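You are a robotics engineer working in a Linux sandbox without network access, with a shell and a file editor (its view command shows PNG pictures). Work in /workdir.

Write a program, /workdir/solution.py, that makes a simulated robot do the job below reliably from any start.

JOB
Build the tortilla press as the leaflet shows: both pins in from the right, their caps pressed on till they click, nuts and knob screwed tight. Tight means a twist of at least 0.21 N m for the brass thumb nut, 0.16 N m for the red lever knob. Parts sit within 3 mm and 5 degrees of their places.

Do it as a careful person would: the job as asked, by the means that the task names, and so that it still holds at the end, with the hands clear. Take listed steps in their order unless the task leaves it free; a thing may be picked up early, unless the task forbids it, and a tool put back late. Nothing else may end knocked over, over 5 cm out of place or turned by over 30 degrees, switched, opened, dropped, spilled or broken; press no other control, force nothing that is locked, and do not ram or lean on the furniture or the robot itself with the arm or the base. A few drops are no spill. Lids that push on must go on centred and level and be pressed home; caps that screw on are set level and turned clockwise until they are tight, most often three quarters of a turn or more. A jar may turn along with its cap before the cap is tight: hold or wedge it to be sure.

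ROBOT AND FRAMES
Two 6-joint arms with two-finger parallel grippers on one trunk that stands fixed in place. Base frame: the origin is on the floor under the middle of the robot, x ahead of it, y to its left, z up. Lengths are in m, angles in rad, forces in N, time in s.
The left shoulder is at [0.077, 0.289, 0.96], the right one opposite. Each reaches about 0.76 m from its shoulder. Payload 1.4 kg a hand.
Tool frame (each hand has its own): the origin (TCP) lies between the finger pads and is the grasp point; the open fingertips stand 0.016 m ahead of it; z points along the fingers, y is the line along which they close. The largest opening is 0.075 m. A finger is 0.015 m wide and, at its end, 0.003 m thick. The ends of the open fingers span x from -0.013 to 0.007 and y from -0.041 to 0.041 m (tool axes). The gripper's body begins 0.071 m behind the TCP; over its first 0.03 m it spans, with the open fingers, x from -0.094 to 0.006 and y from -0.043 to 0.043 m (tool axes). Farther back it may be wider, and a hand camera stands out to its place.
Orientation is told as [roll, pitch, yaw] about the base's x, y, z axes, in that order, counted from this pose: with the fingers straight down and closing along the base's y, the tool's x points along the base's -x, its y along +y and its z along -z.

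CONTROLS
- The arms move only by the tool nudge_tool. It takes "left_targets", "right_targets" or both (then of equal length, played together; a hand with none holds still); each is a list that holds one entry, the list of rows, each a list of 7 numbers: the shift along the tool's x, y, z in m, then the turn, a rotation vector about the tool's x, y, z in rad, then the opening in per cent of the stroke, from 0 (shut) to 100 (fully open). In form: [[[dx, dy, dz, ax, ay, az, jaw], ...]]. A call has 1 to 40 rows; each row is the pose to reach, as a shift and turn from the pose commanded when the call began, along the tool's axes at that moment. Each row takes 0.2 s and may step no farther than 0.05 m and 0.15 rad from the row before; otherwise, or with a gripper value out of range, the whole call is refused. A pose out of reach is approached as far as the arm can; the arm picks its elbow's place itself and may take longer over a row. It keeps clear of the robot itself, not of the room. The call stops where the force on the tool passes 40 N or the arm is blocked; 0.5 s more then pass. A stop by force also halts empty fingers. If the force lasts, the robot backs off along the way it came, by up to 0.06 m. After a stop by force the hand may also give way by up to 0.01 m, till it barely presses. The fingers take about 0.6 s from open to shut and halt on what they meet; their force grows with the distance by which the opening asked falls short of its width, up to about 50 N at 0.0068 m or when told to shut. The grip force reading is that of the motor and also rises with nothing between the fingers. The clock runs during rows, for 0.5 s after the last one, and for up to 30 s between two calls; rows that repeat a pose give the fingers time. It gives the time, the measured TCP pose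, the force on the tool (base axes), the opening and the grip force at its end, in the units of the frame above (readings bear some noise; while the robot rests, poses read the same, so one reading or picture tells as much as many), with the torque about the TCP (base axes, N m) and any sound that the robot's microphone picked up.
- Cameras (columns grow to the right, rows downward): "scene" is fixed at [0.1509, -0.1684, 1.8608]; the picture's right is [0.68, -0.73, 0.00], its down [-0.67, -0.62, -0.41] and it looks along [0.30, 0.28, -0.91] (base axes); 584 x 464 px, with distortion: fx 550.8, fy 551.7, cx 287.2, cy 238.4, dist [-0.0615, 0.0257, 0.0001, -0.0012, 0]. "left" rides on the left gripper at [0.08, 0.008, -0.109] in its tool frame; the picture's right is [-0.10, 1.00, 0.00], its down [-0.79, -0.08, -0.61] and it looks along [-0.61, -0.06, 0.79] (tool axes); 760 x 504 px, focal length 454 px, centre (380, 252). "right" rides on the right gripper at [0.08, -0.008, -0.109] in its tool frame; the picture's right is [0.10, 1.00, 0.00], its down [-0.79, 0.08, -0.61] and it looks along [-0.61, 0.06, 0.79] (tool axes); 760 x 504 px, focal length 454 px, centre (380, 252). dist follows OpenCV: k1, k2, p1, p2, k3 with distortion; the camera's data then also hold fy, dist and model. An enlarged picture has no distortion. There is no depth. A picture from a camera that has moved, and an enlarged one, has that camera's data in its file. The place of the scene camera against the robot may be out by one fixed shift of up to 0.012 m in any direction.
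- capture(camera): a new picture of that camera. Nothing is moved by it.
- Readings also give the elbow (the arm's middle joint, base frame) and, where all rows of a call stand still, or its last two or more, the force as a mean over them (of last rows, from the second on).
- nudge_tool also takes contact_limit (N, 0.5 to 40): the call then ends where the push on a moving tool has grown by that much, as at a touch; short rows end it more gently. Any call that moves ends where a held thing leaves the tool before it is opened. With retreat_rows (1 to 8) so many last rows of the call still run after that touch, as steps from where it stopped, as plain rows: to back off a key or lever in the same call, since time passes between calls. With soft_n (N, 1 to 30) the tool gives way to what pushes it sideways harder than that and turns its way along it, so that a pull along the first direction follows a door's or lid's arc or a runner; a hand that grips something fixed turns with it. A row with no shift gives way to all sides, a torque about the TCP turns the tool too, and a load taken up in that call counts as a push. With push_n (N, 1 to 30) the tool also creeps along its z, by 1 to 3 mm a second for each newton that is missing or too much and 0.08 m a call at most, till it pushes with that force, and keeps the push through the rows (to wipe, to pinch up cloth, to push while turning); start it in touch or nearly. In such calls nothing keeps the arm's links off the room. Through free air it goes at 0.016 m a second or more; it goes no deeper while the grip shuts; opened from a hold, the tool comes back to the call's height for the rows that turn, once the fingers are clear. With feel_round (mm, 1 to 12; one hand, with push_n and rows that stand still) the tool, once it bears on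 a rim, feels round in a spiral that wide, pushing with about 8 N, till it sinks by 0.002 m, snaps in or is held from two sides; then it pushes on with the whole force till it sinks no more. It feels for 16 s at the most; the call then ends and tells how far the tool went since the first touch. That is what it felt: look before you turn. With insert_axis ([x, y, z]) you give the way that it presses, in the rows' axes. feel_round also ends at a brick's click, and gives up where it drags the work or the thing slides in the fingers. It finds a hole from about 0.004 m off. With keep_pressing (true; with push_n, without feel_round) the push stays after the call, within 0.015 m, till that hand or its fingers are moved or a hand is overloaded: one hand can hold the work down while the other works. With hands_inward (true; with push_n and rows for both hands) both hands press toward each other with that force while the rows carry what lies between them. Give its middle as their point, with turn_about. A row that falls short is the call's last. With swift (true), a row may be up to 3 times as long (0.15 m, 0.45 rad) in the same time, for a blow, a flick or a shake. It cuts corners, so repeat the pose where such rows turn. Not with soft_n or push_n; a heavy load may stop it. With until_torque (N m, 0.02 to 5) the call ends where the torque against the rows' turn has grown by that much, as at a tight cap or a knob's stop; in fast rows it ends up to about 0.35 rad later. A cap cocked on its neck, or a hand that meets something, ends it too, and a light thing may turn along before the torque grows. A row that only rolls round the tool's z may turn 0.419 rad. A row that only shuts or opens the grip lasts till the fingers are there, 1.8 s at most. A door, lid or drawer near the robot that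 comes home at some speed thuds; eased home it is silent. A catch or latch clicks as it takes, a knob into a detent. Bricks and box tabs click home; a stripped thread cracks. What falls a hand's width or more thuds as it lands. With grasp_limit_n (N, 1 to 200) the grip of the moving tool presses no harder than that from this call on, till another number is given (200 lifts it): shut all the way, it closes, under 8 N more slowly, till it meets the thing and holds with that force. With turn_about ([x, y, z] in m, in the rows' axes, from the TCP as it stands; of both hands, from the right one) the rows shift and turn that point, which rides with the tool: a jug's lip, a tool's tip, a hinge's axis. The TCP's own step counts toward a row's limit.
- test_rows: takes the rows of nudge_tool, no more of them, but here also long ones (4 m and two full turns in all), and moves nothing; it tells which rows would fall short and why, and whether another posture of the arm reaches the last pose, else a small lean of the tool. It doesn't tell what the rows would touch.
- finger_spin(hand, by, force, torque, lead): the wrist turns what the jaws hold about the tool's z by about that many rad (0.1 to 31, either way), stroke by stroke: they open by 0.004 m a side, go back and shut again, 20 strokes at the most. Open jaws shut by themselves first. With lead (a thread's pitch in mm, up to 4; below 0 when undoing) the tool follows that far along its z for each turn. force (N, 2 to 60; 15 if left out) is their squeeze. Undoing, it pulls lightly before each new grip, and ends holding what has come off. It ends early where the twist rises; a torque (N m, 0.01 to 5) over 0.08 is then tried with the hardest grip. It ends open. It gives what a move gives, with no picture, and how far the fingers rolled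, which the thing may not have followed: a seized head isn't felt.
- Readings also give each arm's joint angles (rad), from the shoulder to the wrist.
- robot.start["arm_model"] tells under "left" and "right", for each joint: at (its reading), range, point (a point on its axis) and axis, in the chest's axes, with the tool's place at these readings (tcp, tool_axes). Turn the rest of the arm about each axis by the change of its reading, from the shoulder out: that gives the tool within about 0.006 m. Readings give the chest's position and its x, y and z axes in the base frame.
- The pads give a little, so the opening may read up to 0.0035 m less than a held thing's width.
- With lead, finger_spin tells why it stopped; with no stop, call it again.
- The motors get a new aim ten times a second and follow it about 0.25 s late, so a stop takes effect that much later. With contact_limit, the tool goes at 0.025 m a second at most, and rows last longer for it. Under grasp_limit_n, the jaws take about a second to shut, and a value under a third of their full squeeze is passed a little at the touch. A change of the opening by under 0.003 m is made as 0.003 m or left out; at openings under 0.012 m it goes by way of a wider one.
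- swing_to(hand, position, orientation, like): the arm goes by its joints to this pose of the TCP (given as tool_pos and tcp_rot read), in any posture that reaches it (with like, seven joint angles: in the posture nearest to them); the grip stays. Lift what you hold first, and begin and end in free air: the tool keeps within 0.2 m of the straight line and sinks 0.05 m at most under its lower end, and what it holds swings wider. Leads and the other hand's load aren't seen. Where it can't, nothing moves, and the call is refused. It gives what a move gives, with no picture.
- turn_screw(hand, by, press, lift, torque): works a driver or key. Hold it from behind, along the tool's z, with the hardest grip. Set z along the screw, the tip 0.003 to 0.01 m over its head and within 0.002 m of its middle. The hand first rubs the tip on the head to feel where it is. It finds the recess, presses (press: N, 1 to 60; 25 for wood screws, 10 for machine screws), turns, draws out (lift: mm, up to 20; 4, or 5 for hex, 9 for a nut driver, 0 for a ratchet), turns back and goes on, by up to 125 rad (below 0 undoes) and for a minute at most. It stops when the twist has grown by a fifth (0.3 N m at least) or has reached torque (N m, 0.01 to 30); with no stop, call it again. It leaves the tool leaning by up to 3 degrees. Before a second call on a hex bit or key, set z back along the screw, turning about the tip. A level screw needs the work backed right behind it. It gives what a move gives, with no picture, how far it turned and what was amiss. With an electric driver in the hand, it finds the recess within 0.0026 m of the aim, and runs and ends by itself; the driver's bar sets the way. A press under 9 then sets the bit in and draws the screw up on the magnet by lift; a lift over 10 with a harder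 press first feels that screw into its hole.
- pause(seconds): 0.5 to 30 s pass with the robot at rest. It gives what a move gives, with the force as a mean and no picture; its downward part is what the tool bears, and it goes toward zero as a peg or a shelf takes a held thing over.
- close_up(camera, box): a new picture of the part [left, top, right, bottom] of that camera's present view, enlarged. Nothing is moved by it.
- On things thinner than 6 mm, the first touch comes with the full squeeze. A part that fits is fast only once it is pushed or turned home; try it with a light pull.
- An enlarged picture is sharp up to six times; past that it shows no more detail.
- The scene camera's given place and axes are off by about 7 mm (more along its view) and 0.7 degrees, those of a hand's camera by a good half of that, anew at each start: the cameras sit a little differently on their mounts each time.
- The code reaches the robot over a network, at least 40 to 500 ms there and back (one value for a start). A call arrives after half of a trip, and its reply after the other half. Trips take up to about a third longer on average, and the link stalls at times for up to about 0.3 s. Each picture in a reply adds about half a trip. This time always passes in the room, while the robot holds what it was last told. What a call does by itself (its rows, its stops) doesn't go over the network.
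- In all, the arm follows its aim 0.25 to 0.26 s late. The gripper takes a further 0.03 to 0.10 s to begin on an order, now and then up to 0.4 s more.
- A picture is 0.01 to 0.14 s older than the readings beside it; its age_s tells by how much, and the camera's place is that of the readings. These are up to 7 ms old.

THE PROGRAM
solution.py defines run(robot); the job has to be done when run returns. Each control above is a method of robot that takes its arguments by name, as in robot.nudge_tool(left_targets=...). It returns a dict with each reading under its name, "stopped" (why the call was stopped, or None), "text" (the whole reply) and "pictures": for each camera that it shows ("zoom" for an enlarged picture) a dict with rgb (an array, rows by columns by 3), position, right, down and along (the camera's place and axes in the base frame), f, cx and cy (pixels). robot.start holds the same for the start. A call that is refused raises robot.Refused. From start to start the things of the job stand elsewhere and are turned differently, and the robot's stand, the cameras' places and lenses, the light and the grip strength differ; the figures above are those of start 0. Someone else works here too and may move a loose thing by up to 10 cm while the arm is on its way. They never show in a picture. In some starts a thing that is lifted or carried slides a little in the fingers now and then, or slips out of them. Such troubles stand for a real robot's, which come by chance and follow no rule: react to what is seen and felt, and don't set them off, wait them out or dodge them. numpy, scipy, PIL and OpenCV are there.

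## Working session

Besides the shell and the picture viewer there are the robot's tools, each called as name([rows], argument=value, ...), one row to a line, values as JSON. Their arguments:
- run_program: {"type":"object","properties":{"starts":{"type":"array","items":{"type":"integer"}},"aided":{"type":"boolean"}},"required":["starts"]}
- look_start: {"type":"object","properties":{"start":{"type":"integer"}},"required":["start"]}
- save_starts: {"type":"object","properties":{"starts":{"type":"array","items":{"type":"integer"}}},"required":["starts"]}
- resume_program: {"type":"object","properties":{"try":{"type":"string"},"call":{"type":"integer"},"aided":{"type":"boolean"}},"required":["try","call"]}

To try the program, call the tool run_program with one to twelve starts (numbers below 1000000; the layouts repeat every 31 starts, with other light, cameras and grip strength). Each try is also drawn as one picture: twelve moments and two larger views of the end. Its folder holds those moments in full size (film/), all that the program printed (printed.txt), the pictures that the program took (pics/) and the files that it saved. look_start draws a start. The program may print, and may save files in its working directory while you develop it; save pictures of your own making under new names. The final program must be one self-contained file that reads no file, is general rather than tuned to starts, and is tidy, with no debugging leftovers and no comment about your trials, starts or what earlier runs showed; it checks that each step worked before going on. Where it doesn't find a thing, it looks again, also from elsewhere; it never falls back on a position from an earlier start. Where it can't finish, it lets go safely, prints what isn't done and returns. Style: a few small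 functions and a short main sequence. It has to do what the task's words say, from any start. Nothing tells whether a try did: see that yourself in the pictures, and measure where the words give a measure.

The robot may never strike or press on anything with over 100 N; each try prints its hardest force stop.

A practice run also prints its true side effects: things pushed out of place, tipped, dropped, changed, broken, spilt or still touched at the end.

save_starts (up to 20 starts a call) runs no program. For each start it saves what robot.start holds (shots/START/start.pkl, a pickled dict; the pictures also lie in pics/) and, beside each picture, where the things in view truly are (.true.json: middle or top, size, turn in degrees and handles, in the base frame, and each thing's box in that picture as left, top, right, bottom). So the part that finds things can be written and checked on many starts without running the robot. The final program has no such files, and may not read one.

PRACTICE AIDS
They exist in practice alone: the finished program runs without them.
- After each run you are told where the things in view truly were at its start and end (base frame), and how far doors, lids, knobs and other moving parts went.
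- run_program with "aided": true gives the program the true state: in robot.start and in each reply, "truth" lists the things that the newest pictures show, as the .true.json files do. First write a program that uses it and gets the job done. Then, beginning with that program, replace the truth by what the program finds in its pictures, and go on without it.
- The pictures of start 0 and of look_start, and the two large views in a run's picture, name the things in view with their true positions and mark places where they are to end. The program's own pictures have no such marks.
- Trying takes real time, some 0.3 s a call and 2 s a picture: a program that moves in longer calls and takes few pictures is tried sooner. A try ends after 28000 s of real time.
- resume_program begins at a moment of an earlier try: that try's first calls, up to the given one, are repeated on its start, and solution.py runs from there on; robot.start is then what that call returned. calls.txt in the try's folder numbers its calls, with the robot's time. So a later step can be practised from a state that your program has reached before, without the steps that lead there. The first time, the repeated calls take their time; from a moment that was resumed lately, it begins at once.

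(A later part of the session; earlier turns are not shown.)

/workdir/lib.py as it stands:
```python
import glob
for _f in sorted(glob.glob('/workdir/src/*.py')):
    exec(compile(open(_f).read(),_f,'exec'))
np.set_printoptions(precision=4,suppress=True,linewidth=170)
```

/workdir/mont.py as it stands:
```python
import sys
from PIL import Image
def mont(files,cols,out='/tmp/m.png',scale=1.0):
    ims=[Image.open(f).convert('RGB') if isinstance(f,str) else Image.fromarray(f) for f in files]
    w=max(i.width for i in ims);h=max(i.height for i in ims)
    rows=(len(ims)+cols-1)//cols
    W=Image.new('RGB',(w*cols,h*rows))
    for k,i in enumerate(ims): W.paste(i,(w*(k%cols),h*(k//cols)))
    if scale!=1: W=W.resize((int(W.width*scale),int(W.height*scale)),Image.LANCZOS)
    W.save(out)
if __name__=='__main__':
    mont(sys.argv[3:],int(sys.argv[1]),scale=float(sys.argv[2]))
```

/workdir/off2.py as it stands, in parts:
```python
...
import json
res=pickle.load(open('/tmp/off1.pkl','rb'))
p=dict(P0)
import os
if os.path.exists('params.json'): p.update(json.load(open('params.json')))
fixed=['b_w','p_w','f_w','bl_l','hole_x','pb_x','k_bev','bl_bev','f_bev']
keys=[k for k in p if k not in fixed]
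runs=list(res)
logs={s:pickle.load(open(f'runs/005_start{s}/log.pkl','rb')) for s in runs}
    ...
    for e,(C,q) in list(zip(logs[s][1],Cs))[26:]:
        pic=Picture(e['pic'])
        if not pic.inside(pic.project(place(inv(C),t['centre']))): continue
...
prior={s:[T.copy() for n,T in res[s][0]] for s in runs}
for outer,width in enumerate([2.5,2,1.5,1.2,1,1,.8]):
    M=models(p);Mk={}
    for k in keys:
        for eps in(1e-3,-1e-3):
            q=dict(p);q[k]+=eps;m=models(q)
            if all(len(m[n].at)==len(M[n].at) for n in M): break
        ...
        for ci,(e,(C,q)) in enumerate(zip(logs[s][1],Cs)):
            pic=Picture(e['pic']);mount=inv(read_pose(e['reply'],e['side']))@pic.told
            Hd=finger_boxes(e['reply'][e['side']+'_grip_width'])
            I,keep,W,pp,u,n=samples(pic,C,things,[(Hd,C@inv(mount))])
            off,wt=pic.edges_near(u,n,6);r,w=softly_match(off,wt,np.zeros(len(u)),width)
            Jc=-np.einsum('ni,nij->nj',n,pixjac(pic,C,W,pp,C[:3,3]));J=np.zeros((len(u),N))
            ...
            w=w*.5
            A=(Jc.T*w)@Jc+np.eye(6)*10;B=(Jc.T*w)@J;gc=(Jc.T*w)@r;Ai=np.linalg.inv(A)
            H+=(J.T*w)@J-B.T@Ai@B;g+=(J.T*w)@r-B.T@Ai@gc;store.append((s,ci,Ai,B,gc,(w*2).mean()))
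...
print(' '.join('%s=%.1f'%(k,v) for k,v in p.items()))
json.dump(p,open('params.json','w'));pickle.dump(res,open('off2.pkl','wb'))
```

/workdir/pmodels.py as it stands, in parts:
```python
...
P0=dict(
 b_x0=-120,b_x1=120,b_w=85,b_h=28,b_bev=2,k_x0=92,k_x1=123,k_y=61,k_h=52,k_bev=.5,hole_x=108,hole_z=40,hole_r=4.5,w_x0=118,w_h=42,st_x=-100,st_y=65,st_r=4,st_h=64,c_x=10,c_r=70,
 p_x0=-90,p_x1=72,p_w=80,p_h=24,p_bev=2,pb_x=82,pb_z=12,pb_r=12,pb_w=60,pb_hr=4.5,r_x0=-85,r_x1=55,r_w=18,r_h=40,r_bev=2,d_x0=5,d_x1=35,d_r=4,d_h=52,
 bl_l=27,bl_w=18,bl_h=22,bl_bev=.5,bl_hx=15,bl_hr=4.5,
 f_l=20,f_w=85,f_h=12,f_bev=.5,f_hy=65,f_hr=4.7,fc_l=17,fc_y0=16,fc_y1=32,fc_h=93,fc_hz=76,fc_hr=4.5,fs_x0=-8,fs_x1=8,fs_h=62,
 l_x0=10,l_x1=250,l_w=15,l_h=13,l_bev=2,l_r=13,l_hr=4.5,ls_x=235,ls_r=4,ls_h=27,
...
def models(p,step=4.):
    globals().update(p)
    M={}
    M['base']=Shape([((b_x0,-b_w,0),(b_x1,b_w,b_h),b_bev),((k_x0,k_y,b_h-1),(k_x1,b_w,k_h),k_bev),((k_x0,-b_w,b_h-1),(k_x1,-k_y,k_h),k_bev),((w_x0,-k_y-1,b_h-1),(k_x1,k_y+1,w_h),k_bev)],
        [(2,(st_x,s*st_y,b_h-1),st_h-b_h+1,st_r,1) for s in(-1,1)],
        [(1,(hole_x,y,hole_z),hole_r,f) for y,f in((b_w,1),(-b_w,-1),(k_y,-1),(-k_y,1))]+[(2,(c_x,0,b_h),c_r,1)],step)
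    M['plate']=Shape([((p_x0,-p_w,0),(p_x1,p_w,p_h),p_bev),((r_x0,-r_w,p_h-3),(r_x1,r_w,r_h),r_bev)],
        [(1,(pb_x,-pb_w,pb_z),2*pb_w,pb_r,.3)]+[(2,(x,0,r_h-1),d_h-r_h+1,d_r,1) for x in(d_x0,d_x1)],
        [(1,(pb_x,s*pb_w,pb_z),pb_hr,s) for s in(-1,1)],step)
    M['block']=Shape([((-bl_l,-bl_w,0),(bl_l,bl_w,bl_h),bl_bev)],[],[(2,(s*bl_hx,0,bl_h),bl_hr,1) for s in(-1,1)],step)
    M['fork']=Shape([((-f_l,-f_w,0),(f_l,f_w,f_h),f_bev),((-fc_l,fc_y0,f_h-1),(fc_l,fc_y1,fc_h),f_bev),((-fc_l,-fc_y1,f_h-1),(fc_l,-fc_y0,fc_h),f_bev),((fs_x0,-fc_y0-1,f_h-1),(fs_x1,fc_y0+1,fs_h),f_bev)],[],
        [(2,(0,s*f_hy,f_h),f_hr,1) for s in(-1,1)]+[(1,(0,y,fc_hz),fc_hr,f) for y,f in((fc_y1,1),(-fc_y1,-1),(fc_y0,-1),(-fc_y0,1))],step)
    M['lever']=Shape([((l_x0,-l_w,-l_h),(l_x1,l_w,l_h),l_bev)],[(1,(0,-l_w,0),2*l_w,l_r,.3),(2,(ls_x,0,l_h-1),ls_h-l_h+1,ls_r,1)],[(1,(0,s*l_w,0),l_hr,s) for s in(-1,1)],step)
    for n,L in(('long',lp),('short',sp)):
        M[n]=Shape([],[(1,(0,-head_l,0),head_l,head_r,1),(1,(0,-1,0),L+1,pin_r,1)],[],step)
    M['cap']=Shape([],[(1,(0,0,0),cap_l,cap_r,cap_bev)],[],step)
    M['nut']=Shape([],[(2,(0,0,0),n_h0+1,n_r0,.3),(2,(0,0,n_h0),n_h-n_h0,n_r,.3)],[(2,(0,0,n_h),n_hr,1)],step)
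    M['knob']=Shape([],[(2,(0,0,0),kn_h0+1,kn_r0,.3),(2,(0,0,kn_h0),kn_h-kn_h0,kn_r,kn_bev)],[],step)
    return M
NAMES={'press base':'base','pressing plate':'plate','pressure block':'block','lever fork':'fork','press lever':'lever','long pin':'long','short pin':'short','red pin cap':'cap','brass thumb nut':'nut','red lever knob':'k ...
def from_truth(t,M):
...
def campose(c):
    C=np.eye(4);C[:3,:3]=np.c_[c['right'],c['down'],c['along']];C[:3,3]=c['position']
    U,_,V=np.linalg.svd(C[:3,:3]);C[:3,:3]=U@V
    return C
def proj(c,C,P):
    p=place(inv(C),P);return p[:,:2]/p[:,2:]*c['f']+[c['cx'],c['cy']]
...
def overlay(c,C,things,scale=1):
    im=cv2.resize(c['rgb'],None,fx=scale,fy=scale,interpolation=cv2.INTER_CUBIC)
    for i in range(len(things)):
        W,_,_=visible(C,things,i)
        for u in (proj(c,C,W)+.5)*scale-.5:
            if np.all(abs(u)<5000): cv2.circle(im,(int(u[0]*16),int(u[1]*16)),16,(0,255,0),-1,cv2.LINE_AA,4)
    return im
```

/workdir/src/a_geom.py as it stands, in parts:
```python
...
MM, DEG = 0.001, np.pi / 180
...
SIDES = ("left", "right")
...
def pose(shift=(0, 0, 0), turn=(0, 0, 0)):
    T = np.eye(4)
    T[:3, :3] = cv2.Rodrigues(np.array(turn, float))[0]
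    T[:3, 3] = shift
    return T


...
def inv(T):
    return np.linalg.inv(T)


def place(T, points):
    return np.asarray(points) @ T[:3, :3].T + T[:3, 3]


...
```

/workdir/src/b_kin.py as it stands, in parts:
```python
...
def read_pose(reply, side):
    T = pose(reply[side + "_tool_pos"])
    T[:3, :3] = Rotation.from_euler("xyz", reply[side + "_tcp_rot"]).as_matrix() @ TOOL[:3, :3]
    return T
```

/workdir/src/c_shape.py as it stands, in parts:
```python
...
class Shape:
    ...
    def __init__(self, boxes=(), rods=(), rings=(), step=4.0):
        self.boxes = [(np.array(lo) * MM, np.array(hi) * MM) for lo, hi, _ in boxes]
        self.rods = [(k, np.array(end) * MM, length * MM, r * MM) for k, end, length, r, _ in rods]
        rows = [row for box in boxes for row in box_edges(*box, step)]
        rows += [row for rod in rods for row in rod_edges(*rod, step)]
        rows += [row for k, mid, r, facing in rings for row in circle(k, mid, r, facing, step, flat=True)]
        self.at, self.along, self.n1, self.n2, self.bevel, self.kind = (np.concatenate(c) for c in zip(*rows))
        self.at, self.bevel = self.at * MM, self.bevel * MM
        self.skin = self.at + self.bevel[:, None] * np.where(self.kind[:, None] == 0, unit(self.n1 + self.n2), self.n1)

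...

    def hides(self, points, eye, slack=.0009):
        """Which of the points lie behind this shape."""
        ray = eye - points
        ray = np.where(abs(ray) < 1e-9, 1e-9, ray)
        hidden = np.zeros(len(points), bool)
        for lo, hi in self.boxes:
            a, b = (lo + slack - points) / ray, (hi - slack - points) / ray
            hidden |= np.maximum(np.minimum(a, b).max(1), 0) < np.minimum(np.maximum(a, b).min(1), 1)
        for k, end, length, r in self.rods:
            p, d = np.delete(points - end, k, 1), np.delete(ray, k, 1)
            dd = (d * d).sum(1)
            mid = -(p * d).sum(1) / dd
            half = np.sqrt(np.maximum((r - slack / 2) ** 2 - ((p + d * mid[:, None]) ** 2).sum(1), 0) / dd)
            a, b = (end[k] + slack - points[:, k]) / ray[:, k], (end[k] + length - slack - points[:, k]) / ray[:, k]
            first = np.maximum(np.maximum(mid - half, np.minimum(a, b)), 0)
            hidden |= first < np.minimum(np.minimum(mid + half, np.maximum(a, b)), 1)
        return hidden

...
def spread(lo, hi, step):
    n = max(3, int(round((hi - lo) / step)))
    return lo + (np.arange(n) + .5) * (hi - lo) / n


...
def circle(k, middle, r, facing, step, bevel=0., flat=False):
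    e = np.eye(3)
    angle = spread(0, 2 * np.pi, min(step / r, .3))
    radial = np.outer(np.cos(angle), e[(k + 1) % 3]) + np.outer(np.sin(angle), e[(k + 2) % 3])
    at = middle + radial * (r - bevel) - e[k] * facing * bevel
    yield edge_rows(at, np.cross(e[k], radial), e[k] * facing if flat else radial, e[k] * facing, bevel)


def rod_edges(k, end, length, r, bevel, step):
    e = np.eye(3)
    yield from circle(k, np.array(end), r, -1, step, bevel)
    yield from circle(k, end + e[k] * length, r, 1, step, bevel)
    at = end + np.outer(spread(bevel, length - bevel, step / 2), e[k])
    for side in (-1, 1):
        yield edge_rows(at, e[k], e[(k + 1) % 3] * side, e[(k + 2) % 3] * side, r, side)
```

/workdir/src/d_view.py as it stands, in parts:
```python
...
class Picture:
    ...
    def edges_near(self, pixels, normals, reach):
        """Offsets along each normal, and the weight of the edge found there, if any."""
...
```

View /tmp/m.png

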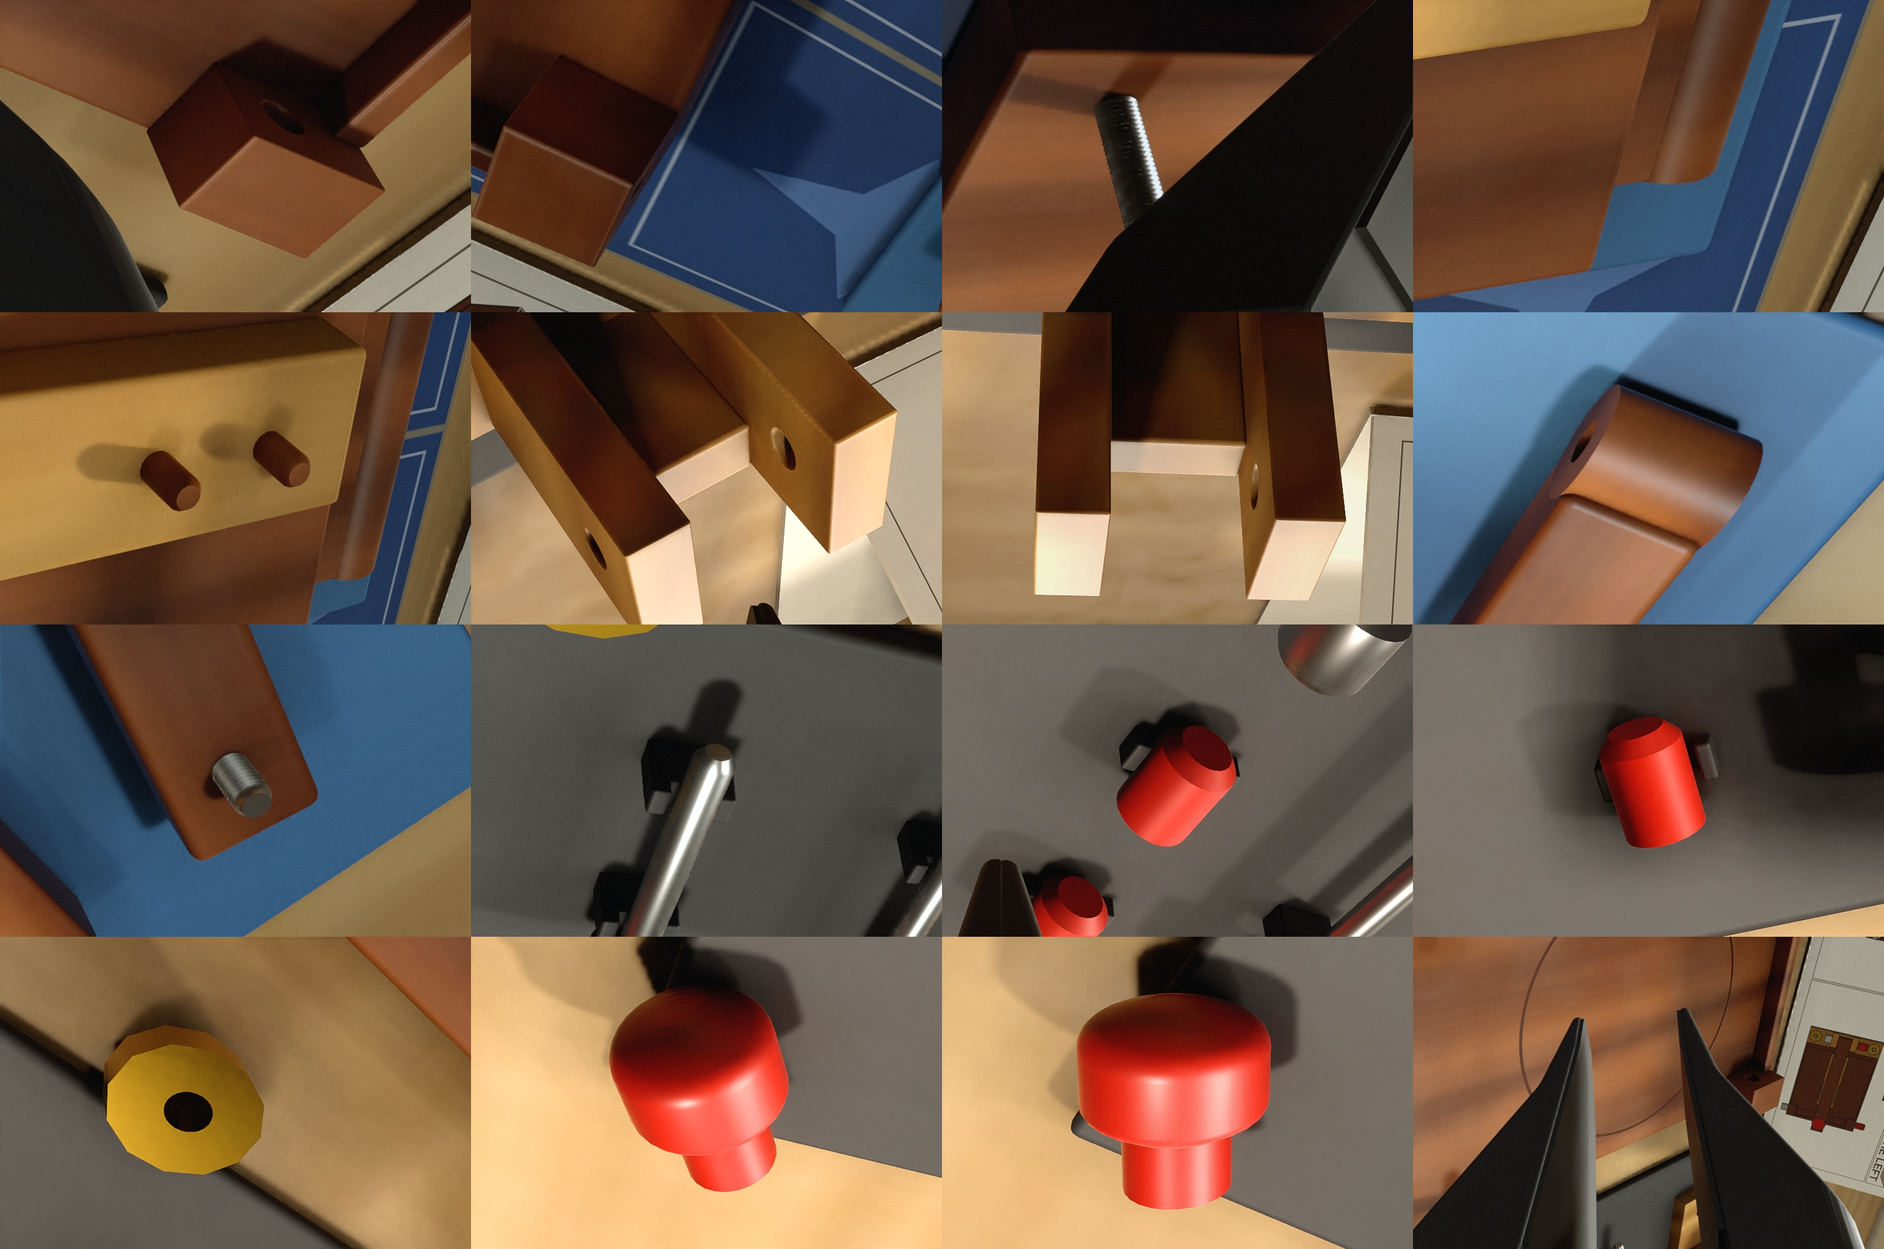

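```bash
cd /workdir; python3 - <<'E'
import json
s=open('pmodels.py').read()
s=s.replace("n_r0=9,","pin_c=3,pin_r2=2.4,cap_c=3,cap_r2=5.5,cap_hr=4,st_c=1,st_r2=3,d_c=1.5,d_r2=2.5,kn_c=2,kn_c2=7,kn_r2=9,head_bev=1,n_r0=9,")
s=s.replace("[(2,(st_x,s*st_y,b_h-1),st_h-b_h+1,st_r,1) for s in(-1,1)]","[(2,(st_x,s*st_y,b_h-1),st_h-st_c-b_h+1,st_r,0) for s in(-1,1)]").replace("+[(2,(c_x,0,b_h),c_r,1)]","+[(2,(c_x,0,b_h),c_r,1)]+[(2,(st_x,s*st_y,st_h),st_r2,1) for s in(-1,1)]")
s=s.replace("d_h-r_h+1,d_r,1)","d_h-d_c-r_h+1,d_r,0)").replace("pb_hr,s) for s in(-1,1)]","pb_hr,s) for s in(-1,1)]+[(2,(x,0,d_h),d_r2,1) for x in(d_x0,d_x1)]")
s=s.replace("ls_h-l_h+1,ls_r,1)","ls_h-st_c-l_h+1,ls_r,0)").replace("l_hr,s) for s in(-1,1)]","l_hr,s) for s in(-1,1)]+[(2,(ls_x,0,ls_h),st_r2,1)]")
s=s.replace("head_r,1),(1,(0,-1,0),L+1,pin_r,1)],[]","head_r,head_bev),(1,(0,-1,0),L+1-pin_c,pin_r,0)],[(1,(0,L,0),pin_r2,1)]")
s=s.replace("cap_l,cap_r,cap_bev)],[]","cap_l-cap_c,cap_r,0)],[(1,(0,cap_l,0),cap_r2,1),(1,(0,0,0),cap_hr,-1)]")
s=s.replace("[(2,(0,0,0),kn_h0+1,kn_r0,.3),(2,(0,0,kn_h0),kn_h-kn_h0,kn_r,kn_bev)],[]","[(2,(0,0,0),kn_h0+1,kn_r0,.3),(2,(0,0,kn_h0),kn_h-kn_h0,kn_r,(kn_c,kn_bev))],[(2,(0,0,0),4,-1)]")
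open('pmodels.py','w').write(s)
s=open('src/c_shape.py').read()
s=s.replace("""    yield from circle(k, np.array(end), r, -1, step, bevel)
    yield from circle(k, end + e[k] * length, r, 1, step, bevel)
    at = end + np.outer(spread(bevel, length - bevel, step / 2), e[k])""","""    first, last = np.broadcast_to(bevel, 2)
    yield from circle(k, np.array(end), r, -1, step, first)
    yield from circle(k, end + e[k] * length, r, 1, step, last)
    at = end + np.outer(spread(first, length - last, step / 2), e[k])""")
open('src/c_shape.py','w').write(s)
p=json.load(open('params.json'))
p.update(b_bev=2,r_bev=1.5,p_bev=1.5,l_bev=1.5,st_r=3.9,ls_r=3.9,d_r=3.9,st_h=64,d_h=52,ls_h=27,r_w=18,r_h=40,cap_l=22,lp=184,sp=74,kn_h=43,p_h=22,head_r=9.4,head_l=17,hole_z=41)
json.dump(p,open('params.json','w'))
s=open('off2.py').read()
s=s.replace("res=pickle.load(open('/tmp/off1.pkl','rb'))\n","")
a=s.index("runs=list(res)");b=s.index("prior={")
s=s[:a]+"""runs=[12,8]
logs={s:pickle.load(open(f'runs/006_start{s}/log.pkl','rb')) for s in runs}
M=models(p)
res={s:([from_truth(t,M) for t in logs[s][0] if t['name'] in NAMES],[(e['C'],0) for e in logs[s][1]]) for s in runs}
if len(sys.argv)>1: res=pickle.load(open('off5.pkl','rb'))
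"""+s[b:]
s=s.replace("'hole_x','pb_x',","'hole_x','pb_x','kn_c2','kn_r2','cap_bev','b_bev','p_bev','r_bev','l_bev',")
s=s.replace("enumerate([2.5,2,1.5,1.2,1,1,.8])","enumerate([2.5,2,1.5,1.2,1,.8,.6,.5,.4,.4] if len(sys.argv)<2 else [1.2,.8,.6,.5,.4,.3,.3])").replace("M=models(p);Mk","M=models(p,2.5);Mk").replace("m=models(q)","m=models(q,2.5)")
a=s.index("            pic=Picture(e['pic']);mount=inv(read_pose(e['reply'],e['side']))@pic.told\n            Hd");b=s.index("            A=(Jc.T*w)")
body=s[a:b]
body=body.replace("Picture(e['pic'])","Picture(data);zoom=pic.f/453.5").replace("pic.edges_near(u,n,6)","pic.edges_near(u,n,int(3+2.5*width*zoom))").replace("len(u)),width)","len(u)),max(width*zoom,.8))").replace("w=w*.5","w=w*.5/zoom*(1 if zoom>1 else .4);ALL.append((Jc,J,r,w))")
body=body.replace("            off,wt=","            if len(u)<3: continue\n            off,wt=")
s=s[:a]+"            ALL=[]\n            for data in [e['pic']]+[z for t,z in e['zooms']]:\n"+''.join('    '+l+'\n' for l in body.splitlines())+"            Jc,J,r,w=(np.concatenate(c) for c in zip(*ALL))\n"+s[b:]
s=s.replace("off2.pkl","off5.pkl")
open('off5.py','w').write(s)
E
time python3 off5.py | tail -2;  python3 off5.py 1 | tail -2
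```

```text
9 0.2583801595106757 0.1621345674429095
b_x0=-118.8 b_x1=125.1 b_w=85.0 b_h=30.1 b_bev=2.0 k_x0=96.2 k_x1=127.9 k_y=62.0 k_h=53.7 k_bev=0.5 hole_x=108.0 hole_z=41.8 hole_r=4.6 w_x0=120.5 w_h=41.6 st_x=-97.4 st_y=67.9 st_r=3.5 st_h=63.6 c_x=12.4 c_r=70.6 p_x0=-92.6 p_x1=74.7 p_w=80.0 p_h=21.8 p_bev=1.5 pb_x=82.0 pb_z=12.1 pb_r=11.4 pb_w=61.2 pb_hr=4.3 r_x0=-88.2 r_x1=52.3 r_w=20.0 r_h=39.7 r_bev=1.5 d_x0=-0.9 d_x1=27.1 d_r=3.8 d_h=52.1 bl_l=27.0 bl_w=18.0 bl_h=21.7 bl_bev=0.5 bl_hx=14.0 bl_hr=4.7 f_l=20.0 f_w=85.0 f_h=11.9 f_bev=0.5 f_hy=68.0 f_hr=4.8 fc_l=17.8 fc_y0=15.8 fc_y1=30.0 fc_h=93.1 fc_hz=75.4 fc_hr=4.5 fs_x0=-7.8 fs_x1=5.2 fs_h=61.6 l_x0=7.8 l_x1=249.3 l_w=14.8 l_h=12.1 l_bev=1.5 l_r=12.9 l_hr=4.5 ls_x=233.1 ls_r=2.8 ls_h=25.3 pin_r=3.7 head_r=9.2 head_l=16.0 lp=184.6 sp=74.7 cap_r=9.0 cap_l=22.1 cap_bev=1.5 pin_c=2.9 pin_r2=2.3 cap_c=3.0 cap_r2=6.0 cap_hr=3.2 st_c=0.1 st_r2=3.3 d_c=1.0 d_r2=2.8 kn_c=8.6 kn_c2=7.0 kn_r2=9.0 head_bev=0.9 n_r0=9.2 n_h0=7.7 n_r=13.8 n_h=19.8 n_hr=4.2 kn_r0=10.0 kn_h0=14.3 kn_r=17.0 kn_h=42.4 kn_bev=3.4
6 0.2572802263640792 0.14837887637045682
b_x0=-118.6 b_x1=125.0 b_w=85.0 b_h=30.2 b_bev=2.0 k_x0=96.2 k_x1=127.9 k_y=62.0 k_h=53.9 k_bev=0.5 hole_x=108.0 hole_z=42.0 hole_r=4.6 w_x0=120.4 w_h=41.7 st_x=-97.2 st_y=67.9 st_r=3.5 st_h=63.9 c_x=12.9 c_r=70.2 p_x0=-92.5 p_x1=74.7 p_w=80.0 p_h=21.8 p_bev=1.5 pb_x=82.0 pb_z=12.2 pb_r=11.4 pb_w=61.2 pb_hr=4.3 r_x0=-88.1 r_x1=52.4 r_w=20.0 r_h=39.8 r_bev=1.5 d_x0=-0.9 d_x1=27.1 d_r=3.8 d_h=52.2 bl_l=27.0 bl_w=18.0 bl_h=21.7 bl_bev=0.5 bl_hx=14.0 bl_hr=4.7 f_l=19.9 f_w=85.0 f_h=12.0 f_bev=0.5 f_hy=68.0 f_hr=4.7 fc_l=17.8 fc_y0=15.8 fc_y1=30.0 fc_h=93.1 fc_hz=75.5 fc_hr=4.6 fs_x0=-7.8 fs_x1=5.1 fs_h=61.7 l_x0=7.8 l_x1=249.4 l_w=14.8 l_h=12.1 l_bev=1.5 l_r=12.9 l_hr=4.5 ls_x=233.3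 ls_r=2.5 ls_h=25.7 pin_r=3.8 head_r=9.3 head_l=15.9 lp=184.7 sp=74.5 cap_r=9.0 cap_l=22.1 cap_bev=1.5 pin_c=2.8 pin_r2=2.3 cap_c=3.0 cap_r2=5.9 cap_hr=4.2 st_c=0.1 st_r2=3.2 d_c=1.1 d_r2=2.8 kn_c=8.3 kn_c2=7.0 kn_r2=9.0 head_bev=0.8 n_r0=9.0 n_h0=7.9 n_r=13.8 n_h=20.0 n_hr=4.2 kn_r0=10.0 kn_h0=14.3 kn_r=17.0 kn_h=42.2 kn_bev=4.1
real	1m33.589s
user	2m37.543s
sys	0m0.543s
```

```bash
cd /workdir; cat > v5.py <<'E'
from off1 import *
import json
from mont import mont
p=dict(P0);p.update(json.load(open('params.json')));M=models(p,1.5)
res=pickle.load(open('off5.pkl','rb'));best={}
for s in(12,8):
    T,log=pickle.load(open(f'runs/006_start{s}/log.pkl','rb'))
    for e,(C,q) in zip(log,res[s][1]):
        for tag,z in e['zooms']: best.setdefault(tag,[]).append((z,C,[(M[n],T) for n,T in res[s][0]]))
tags=eval(sys.argv[1])
mont([overlay(*best[t][min(i,len(best[t])-1)]) for t,i in tags],3,scale=.8)
E
python3 v5.py "[('fork0',2),('fork0',5),('fork0',8),('knob0',2),('lever1',0),('lever0',0),('base2',3),('base1',3),('plate1',1)]"
```

```text
(no output)
```

View /tmp/m.png

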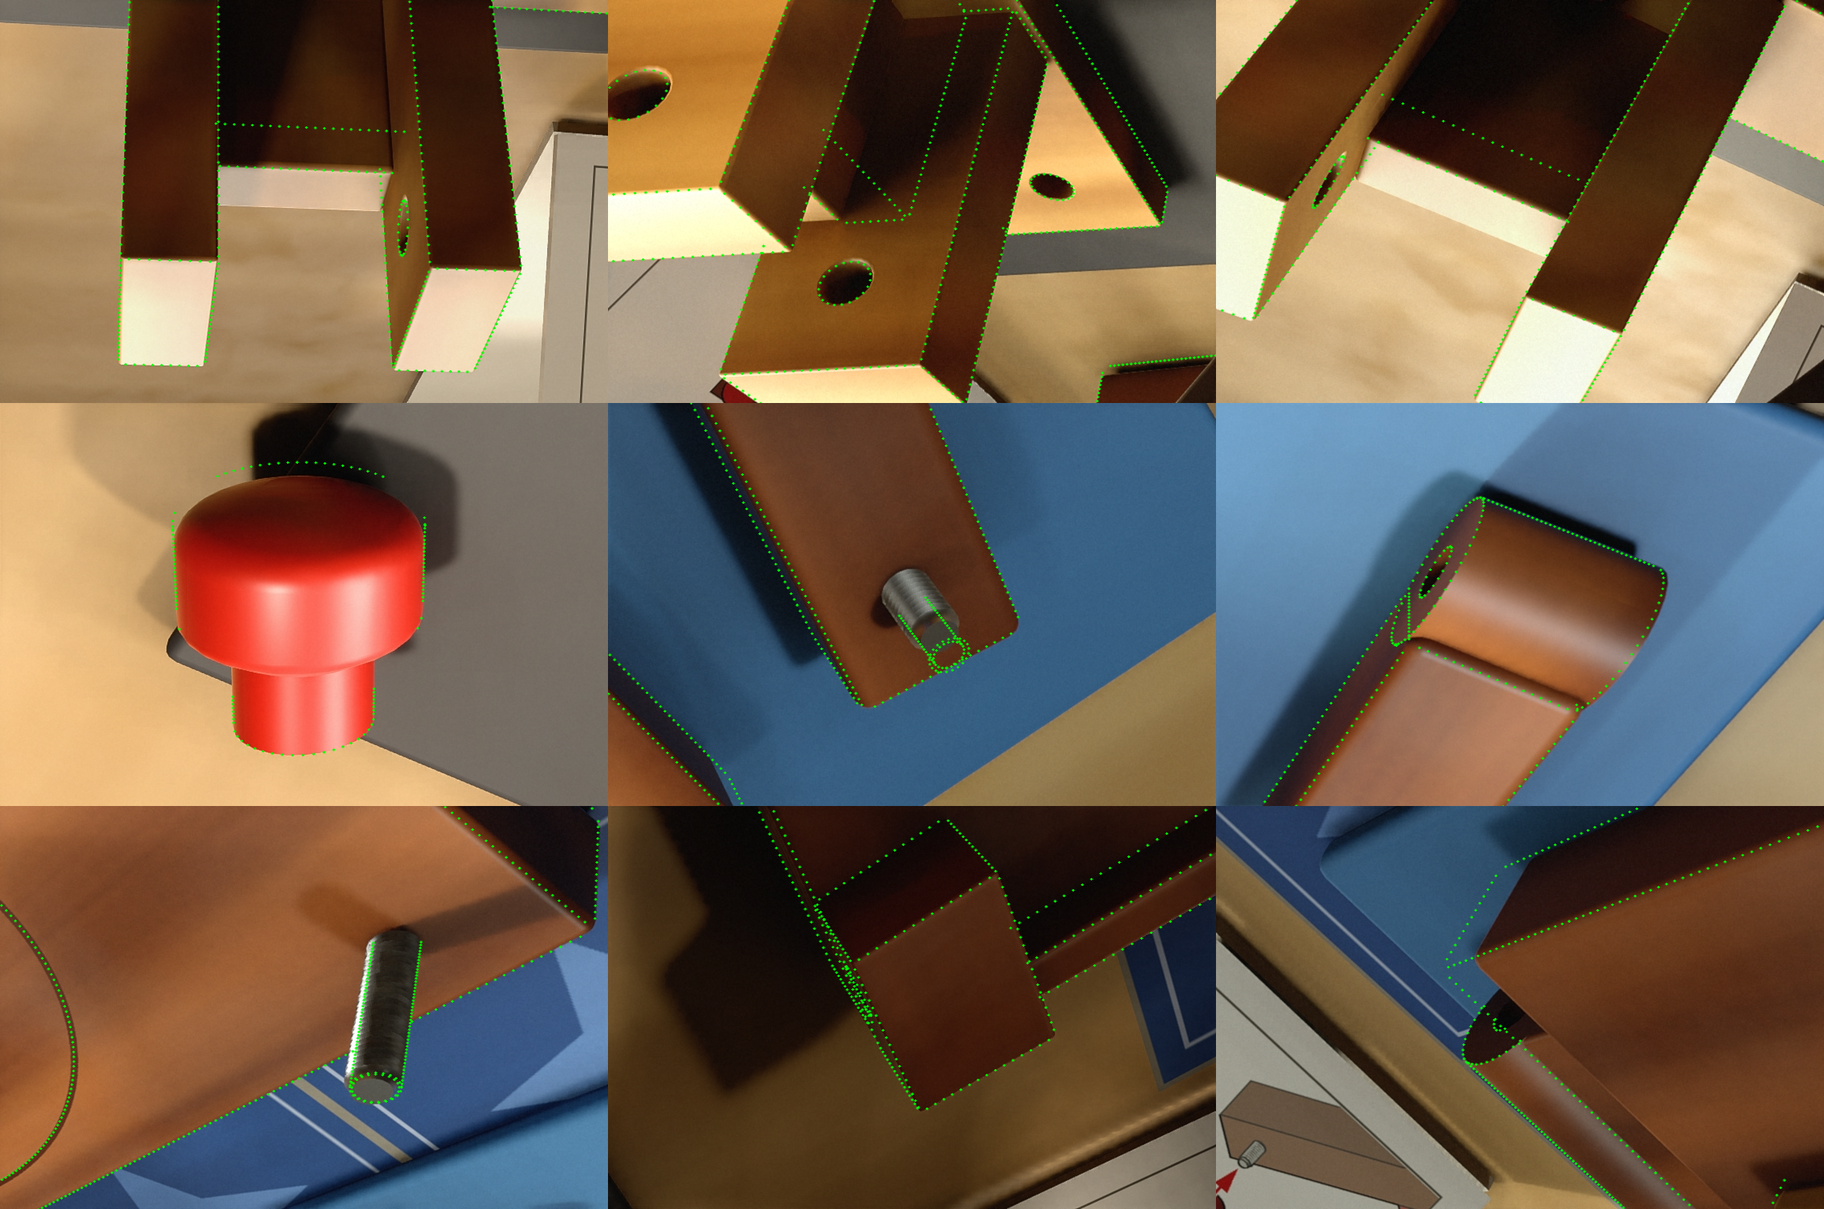

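```bash
cd /workdir; python3 - <<'E'
import json
s=open('src/c_shape.py').read()
s=s.replace("""        self.rods = [(k, np.array(end) * MM, length * MM, r * MM) for k, end, length, r, _ in rods]
""","""        self.rods = [(k, np.array(end) * MM, length * MM, r * MM) for k, end, length, r, _ in rods]
        self.slack = [(.3 * np.max(part[-1]) + .3) * MM for part in (*boxes, *rods)]
""")
s=s.replace("def hides(self, points, eye, slack=.0009):","def hides(self, points, eye):").replace("        for lo, hi in self.boxes:\n            a, b","        for (lo, hi), slack in zip(self.boxes, self.slack):\n            a, b").replace("        for k, end, length, r in self.rods:\n            p, d","        for (k, end, length, r), slack in zip(self.rods, self.slack[len(self.boxes):]):\n            p, d").replace("(r - slack / 2)","(r - slack)")
open('src/c_shape.py','w').write(s)
s=open('pmodels.py').read()
s=s.replace("((r_x0,-r_w,p_h-3),(r_x1,r_w,r_h),r_bev)]","((r_x0,-r_w,p_h-3),(r_x1,r_w,r_h),r_bev),((p_x1-3,-pb_w,nk_z0),(nk_x1,pb_w,nk_h),.3)]").replace("pin_c=3,","nk_x1=76,nk_z0=2,nk_h=20,pin_c=3,")
open('pmodels.py','w').write(s)
p=json.load(open('params.json'))
p.update(fs_x0=5.1,fs_x1=17.8,fs_h=61.7,ls_x=230,ls_r=3.9,ls_h=26,st_r=3.9,st_c=1,st_r2=3,p_x1=71.5,kn_h0=16,kn_c=2,kn_bev=8,kn_h=41.5,pin_r=3.9)
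json.dump(p,open('params.json','w'))
E
python3 off5.py 1 | tail -1; python3 off5.py 1 | tail -1;python3 v5.py "[('fork0',2),('fork0',5),('knob0',2),('lever1',0),('plate0',0),('plate1',1)]"
```

```text
b_x0=-118.7 b_x1=124.9 b_w=85.0 b_h=30.4 b_bev=2.0 k_x0=96.2 k_x1=127.8 k_y=62.0 k_h=54.0 k_bev=0.5 hole_x=108.0 hole_z=42.1 hole_r=4.6 w_x0=120.4 w_h=41.8 st_x=-97.1 st_y=68.1 st_r=3.9 st_h=64.2 c_x=13.0 c_r=70.1 p_x0=-92.5 p_x1=72.2 p_w=80.0 p_h=22.0 p_bev=1.5 pb_x=82.0 pb_z=12.1 pb_r=11.4 pb_w=61.2 pb_hr=4.4 r_x0=-88.1 r_x1=52.4 r_w=20.0 r_h=39.8 r_bev=1.5 d_x0=-0.9 d_x1=27.1 d_r=3.8 d_h=52.2 bl_l=27.0 bl_w=18.1 bl_h=21.7 bl_bev=0.5 bl_hx=14.0 bl_hr=4.7 f_l=19.9 f_w=85.0 f_h=12.0 f_bev=0.5 f_hy=68.0 f_hr=4.7 fc_l=17.8 fc_y0=15.8 fc_y1=30.0 fc_h=93.2 fc_hz=75.5 fc_hr=4.6 fs_x0=4.8 fs_x1=17.8 fs_h=61.7 l_x0=7.8 l_x1=249.6 l_w=14.8 l_h=12.1 l_bev=1.5 l_r=12.9 l_hr=4.5 ls_x=228.7 ls_r=3.3 ls_h=26.0 pin_r=3.8 head_r=9.3 head_l=15.8 lp=184.7 sp=74.4 cap_r=9.0 cap_l=22.1 cap_bev=1.5 nk_x1=74.5 nk_z0=2.8 nk_h=20.3 pin_c=2.8 pin_r2=2.3 cap_c=3.0 cap_r2=5.9 cap_hr=4.2 st_c=0.8 st_r2=3.1 d_c=1.1 d_r2=2.8 kn_c=3.2 kn_c2=7.0 kn_r2=9.0 head_bev=0.7 n_r0=8.9 n_h0=8.0 n_r=13.8 n_h=20.2 n_hr=4.2 kn_r0=10.0 kn_h0=15.9 kn_r=17.0 kn_h=41.2 kn_bev=7.6
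b_x0=-118.8 b_x1=124.8 b_w=85.0 b_h=30.4 b_bev=2.0 k_x0=96.2 k_x1=127.9 k_y=62.0 k_h=54.0 k_bev=0.5 hole_x=108.0 hole_z=42.1 hole_r=4.6 w_x0=120.4 w_h=41.8 st_x=-97.1 st_y=68.1 st_r=3.9 st_h=64.2 c_x=13.0 c_r=70.1 p_x0=-92.5 p_x1=74.2 p_w=80.0 p_h=22.0 p_bev=1.5 pb_x=82.0 pb_z=12.2 pb_r=11.4 pb_w=61.2 pb_hr=4.4 r_x0=-88.1 r_x1=52.4 r_w=20.0 r_h=39.8 r_bev=1.5 d_x0=-0.9 d_x1=27.1 d_r=3.8 d_h=52.3 bl_l=27.0 bl_w=18.1 bl_h=21.7 bl_bev=0.5 bl_hx=14.0 bl_hr=4.7 f_l=19.9 f_w=85.0 f_h=11.9 f_bev=0.5 f_hy=68.0 f_hr=4.7 fc_l=17.8 fc_y0=15.8 fc_y1=30.0 fc_h=93.2 fc_hz=75.5 fc_hr=4.6 fs_x0=4.7 fs_x1=17.8 fs_h=61.8 l_x0=7.8 l_x1=249.6 l_w=14.8 l_h=12.1 l_bev=1.5 l_r=12.9 l_hr=4.5 ls_x=228.7 ls_r=3.0 ls_h=26.0 pin_r=3.8 head_r=9.3 head_l=15.8 lp=184.7 sp=74.5 cap_r=9.0 cap_l=22.1 cap_bev=1.5 nk_x1=74.7 nk_z0=2.9 nk_h=20.9 pin_c=2.7 pin_r2=2.3 cap_c=3.0 cap_r2=5.9 cap_hr=4.2 st_c=0.7 st_r2=3.0 d_c=1.1 d_r2=2.8 kn_c=8.1 kn_c2=7.0 kn_r2=9.0 head_bev=0.6 n_r0=8.9 n_h0=8.0 n_r=13.8 n_h=20.2 n_hr=4.2 kn_r0=10.0 kn_h0=15.2 kn_r=17.0 kn_h=41.1 kn_bev=7.6
```

View /tmp/m.png

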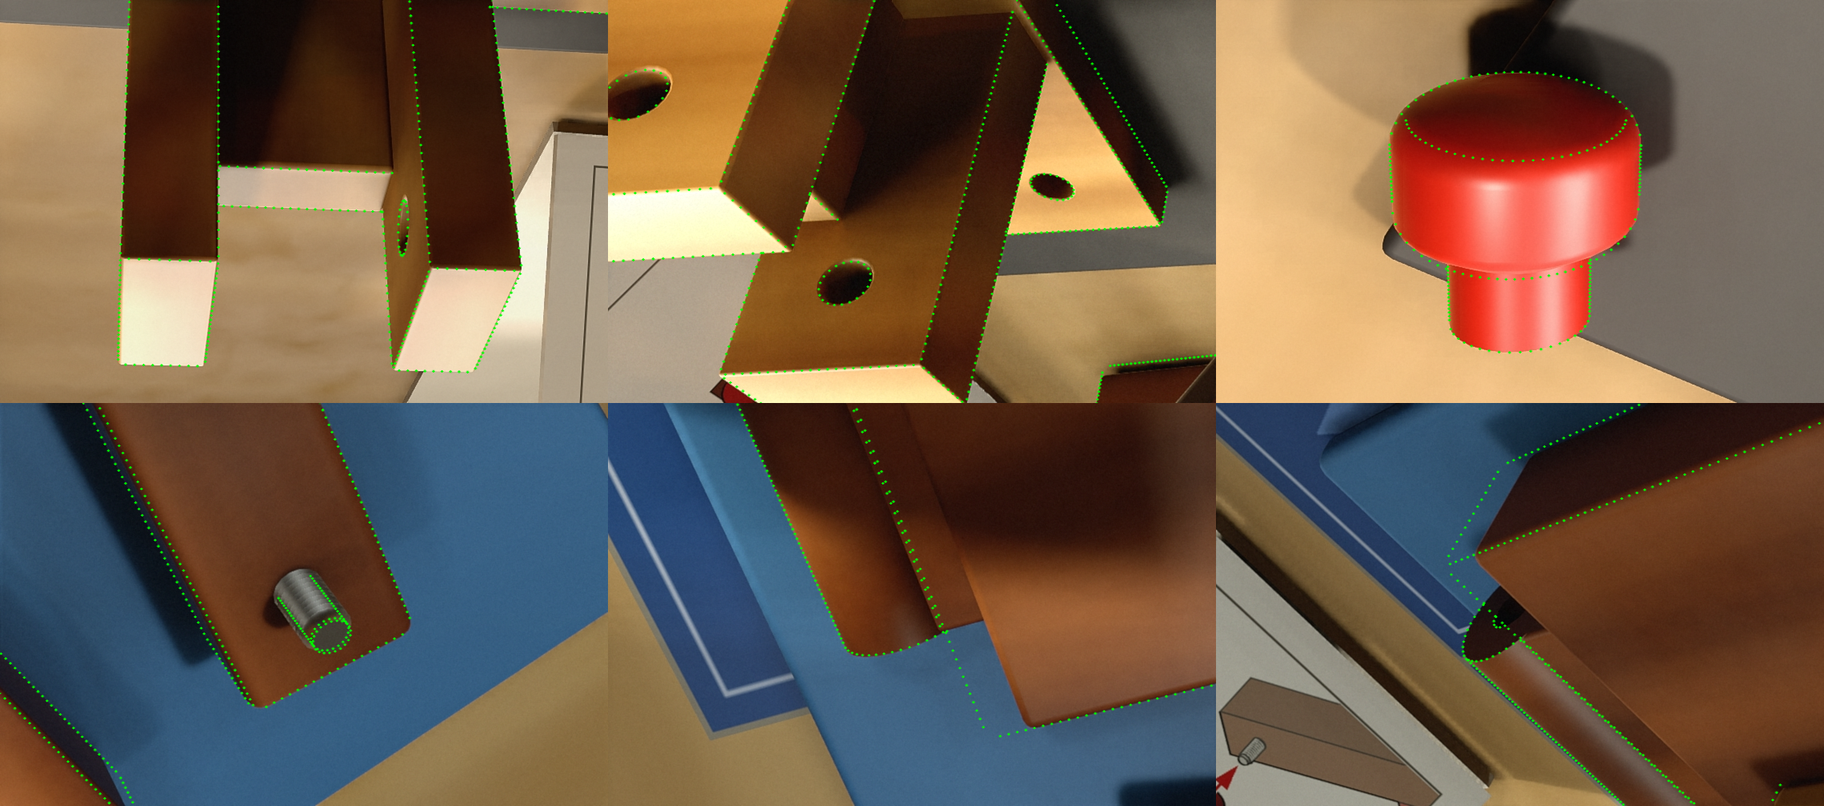

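```bash
cd /workdir; python3 - <<'E'
import json
p=json.load(open('params.json'));p.update(p_x1=67.5,kn_c=2.5,kn_h0=16);json.dump(p,open('params.json','w'))
E
python3 off5.py 1 | tail -1 | tr ' ' '\n' | grep '^p_\|^nk\|^kn\|^ls\|^pb' | tr '\n' ' '
python3 - <<'E'
from pmodels import *
import pickle
from mont import mont
ims=[]
def rect(z,T,ax,off):
    a,b=np.meshgrid(np.arange(-125,115,1/3),np.arange(-200,30,1/3))
    P=np.stack([a,np.full_like(a,off),b] if ax==0 else [np.full_like(a,off),a,b],-1).reshape(-1,3)*MM
    u=proj(z,campose(z),place(T,P)).reshape(*a.shape,2).astype(np.float32)
    im=cv2.remap(z['rgb'],u,None,cv2.INTER_CUBIC);im=(255*(im/255.)**.5).astype(np.uint8)
    for v in range(-120,115,20): cv2.line(im,((v+125)*3,0),((v+125)*3,700),(0,255,0) if v else (255,0,0),1);cv2.putText(im,str(v),((v+125)*3+2,685),0,.4,(255,255,0))
    for v in range(-200,30,20): cv2.line(im,(0,(v+200)*3),(720,(v+200)*3),(0,255,0) if v else (255,0,0),1);cv2.putText(im,str(v),(0,(v+200)*3-2),0,.4,(255,255,0))
    return im
T,log,st=pickle.load(open(f'runs/004_start3/log.pkl','rb'));log=dict(log)
ims.append(rect(log['left'],read_pose(st,'left'),0,40))
ims.append(rect(log['right'],read_pose(st,'right'),0,40))
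mont(ims,2)
E
```

```text
p_x0=-92.5 p_x1=67.1 p_w=80.0 p_h=22.0 p_bev=1.5 pb_x=82.0 pb_z=12.2 pb_r=11.5 pb_w=61.1 pb_hr=4.4 ls_x=228.5 ls_r=3.0 ls_h=26.3 nk_x1=75.0 nk_z0=2.7 nk_h=20.7 kn_c=5.1 kn_c2=7.0 kn_r2=9.0 kn_r0=10.0 kn_h0=15.8 kn_r=17.0 kn_h=41.0 kn_bev=7.4 
```

View /tmp/m.png

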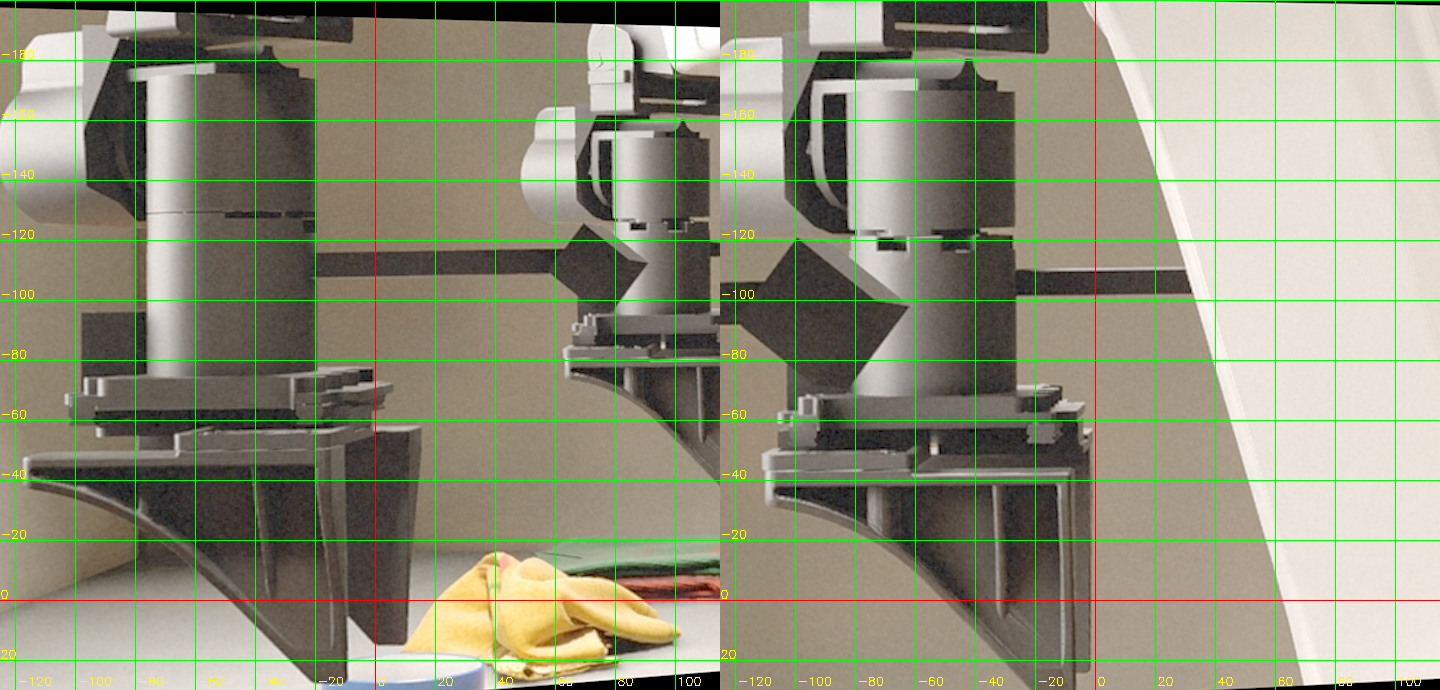

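```bash
cd /workdir; cat > fing.py <<'E'
from pmodels import *
import pickle
from mont import mont
MT={'left':pose([0.08,0.008,-0.109],[-0.49679,-0.54725,1.60224]),'right':pose([0.08,-0.008,-0.109],[-0.53427,-0.48408,1.41584])}
if __name__=='__main__':
  med={}
  for f in['005_start4','005_start13','005_start1','006_start12','006_start8']:
    log=pickle.load(open(f'runs/{f}/log.pkl','rb'))[1]
    for side in SIDES:
        G={}
        for e in log:
            if e['side']==side: G.setdefault(round(e['reply'][side+'_grip_width']/.0075),[]).append((e['pic']['rgb'],e['reply'][side+'_grip_width']))
        for g,v in G.items():
            if len(v)>=3: med[f,side,g]=(np.mean([a for a,b in v],0).astype(np.uint8),np.mean([b for a,b in v]))
  pickle.dump(med,open('med.pkl','wb'))
  print({k[2]:round(v[1],4) for k,v in med.items()})
  ims=[]
  for g in(10,3,0):
    im,w=med['005_start13','right',g];im=(255*(im/255.)**.6).astype(np.uint8)
    c=dict(f=453.5,cx=380,cy=252)
    for s in(-1,1):
        for line,col in(([(6,0,16),(6,0,-60)],(255,0,0)),([(6,3,16),(6,7,-10),(6,27,-50),(6,27,-62)],(0,255,0)),([(6,0,16),(-8,0,16),(-45,0,-25),(-85,0,-49)],(0,0,255))):
            P=(np.array(line)+[0,w*500,0])*[1,s,1]*MM
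            cv2.polylines(im,[np.int32(proj(c,MT['right'],P))],False,col,1)
    ims.append(im[120:,:])
  mont(ims,2,scale=1.2)
E
python3 fing.py
```

```text
{10: np.float64(0.0749), 6: np.float64(0.0449), 3: np.float64(0.023), 0: np.float64(0.0)}
```

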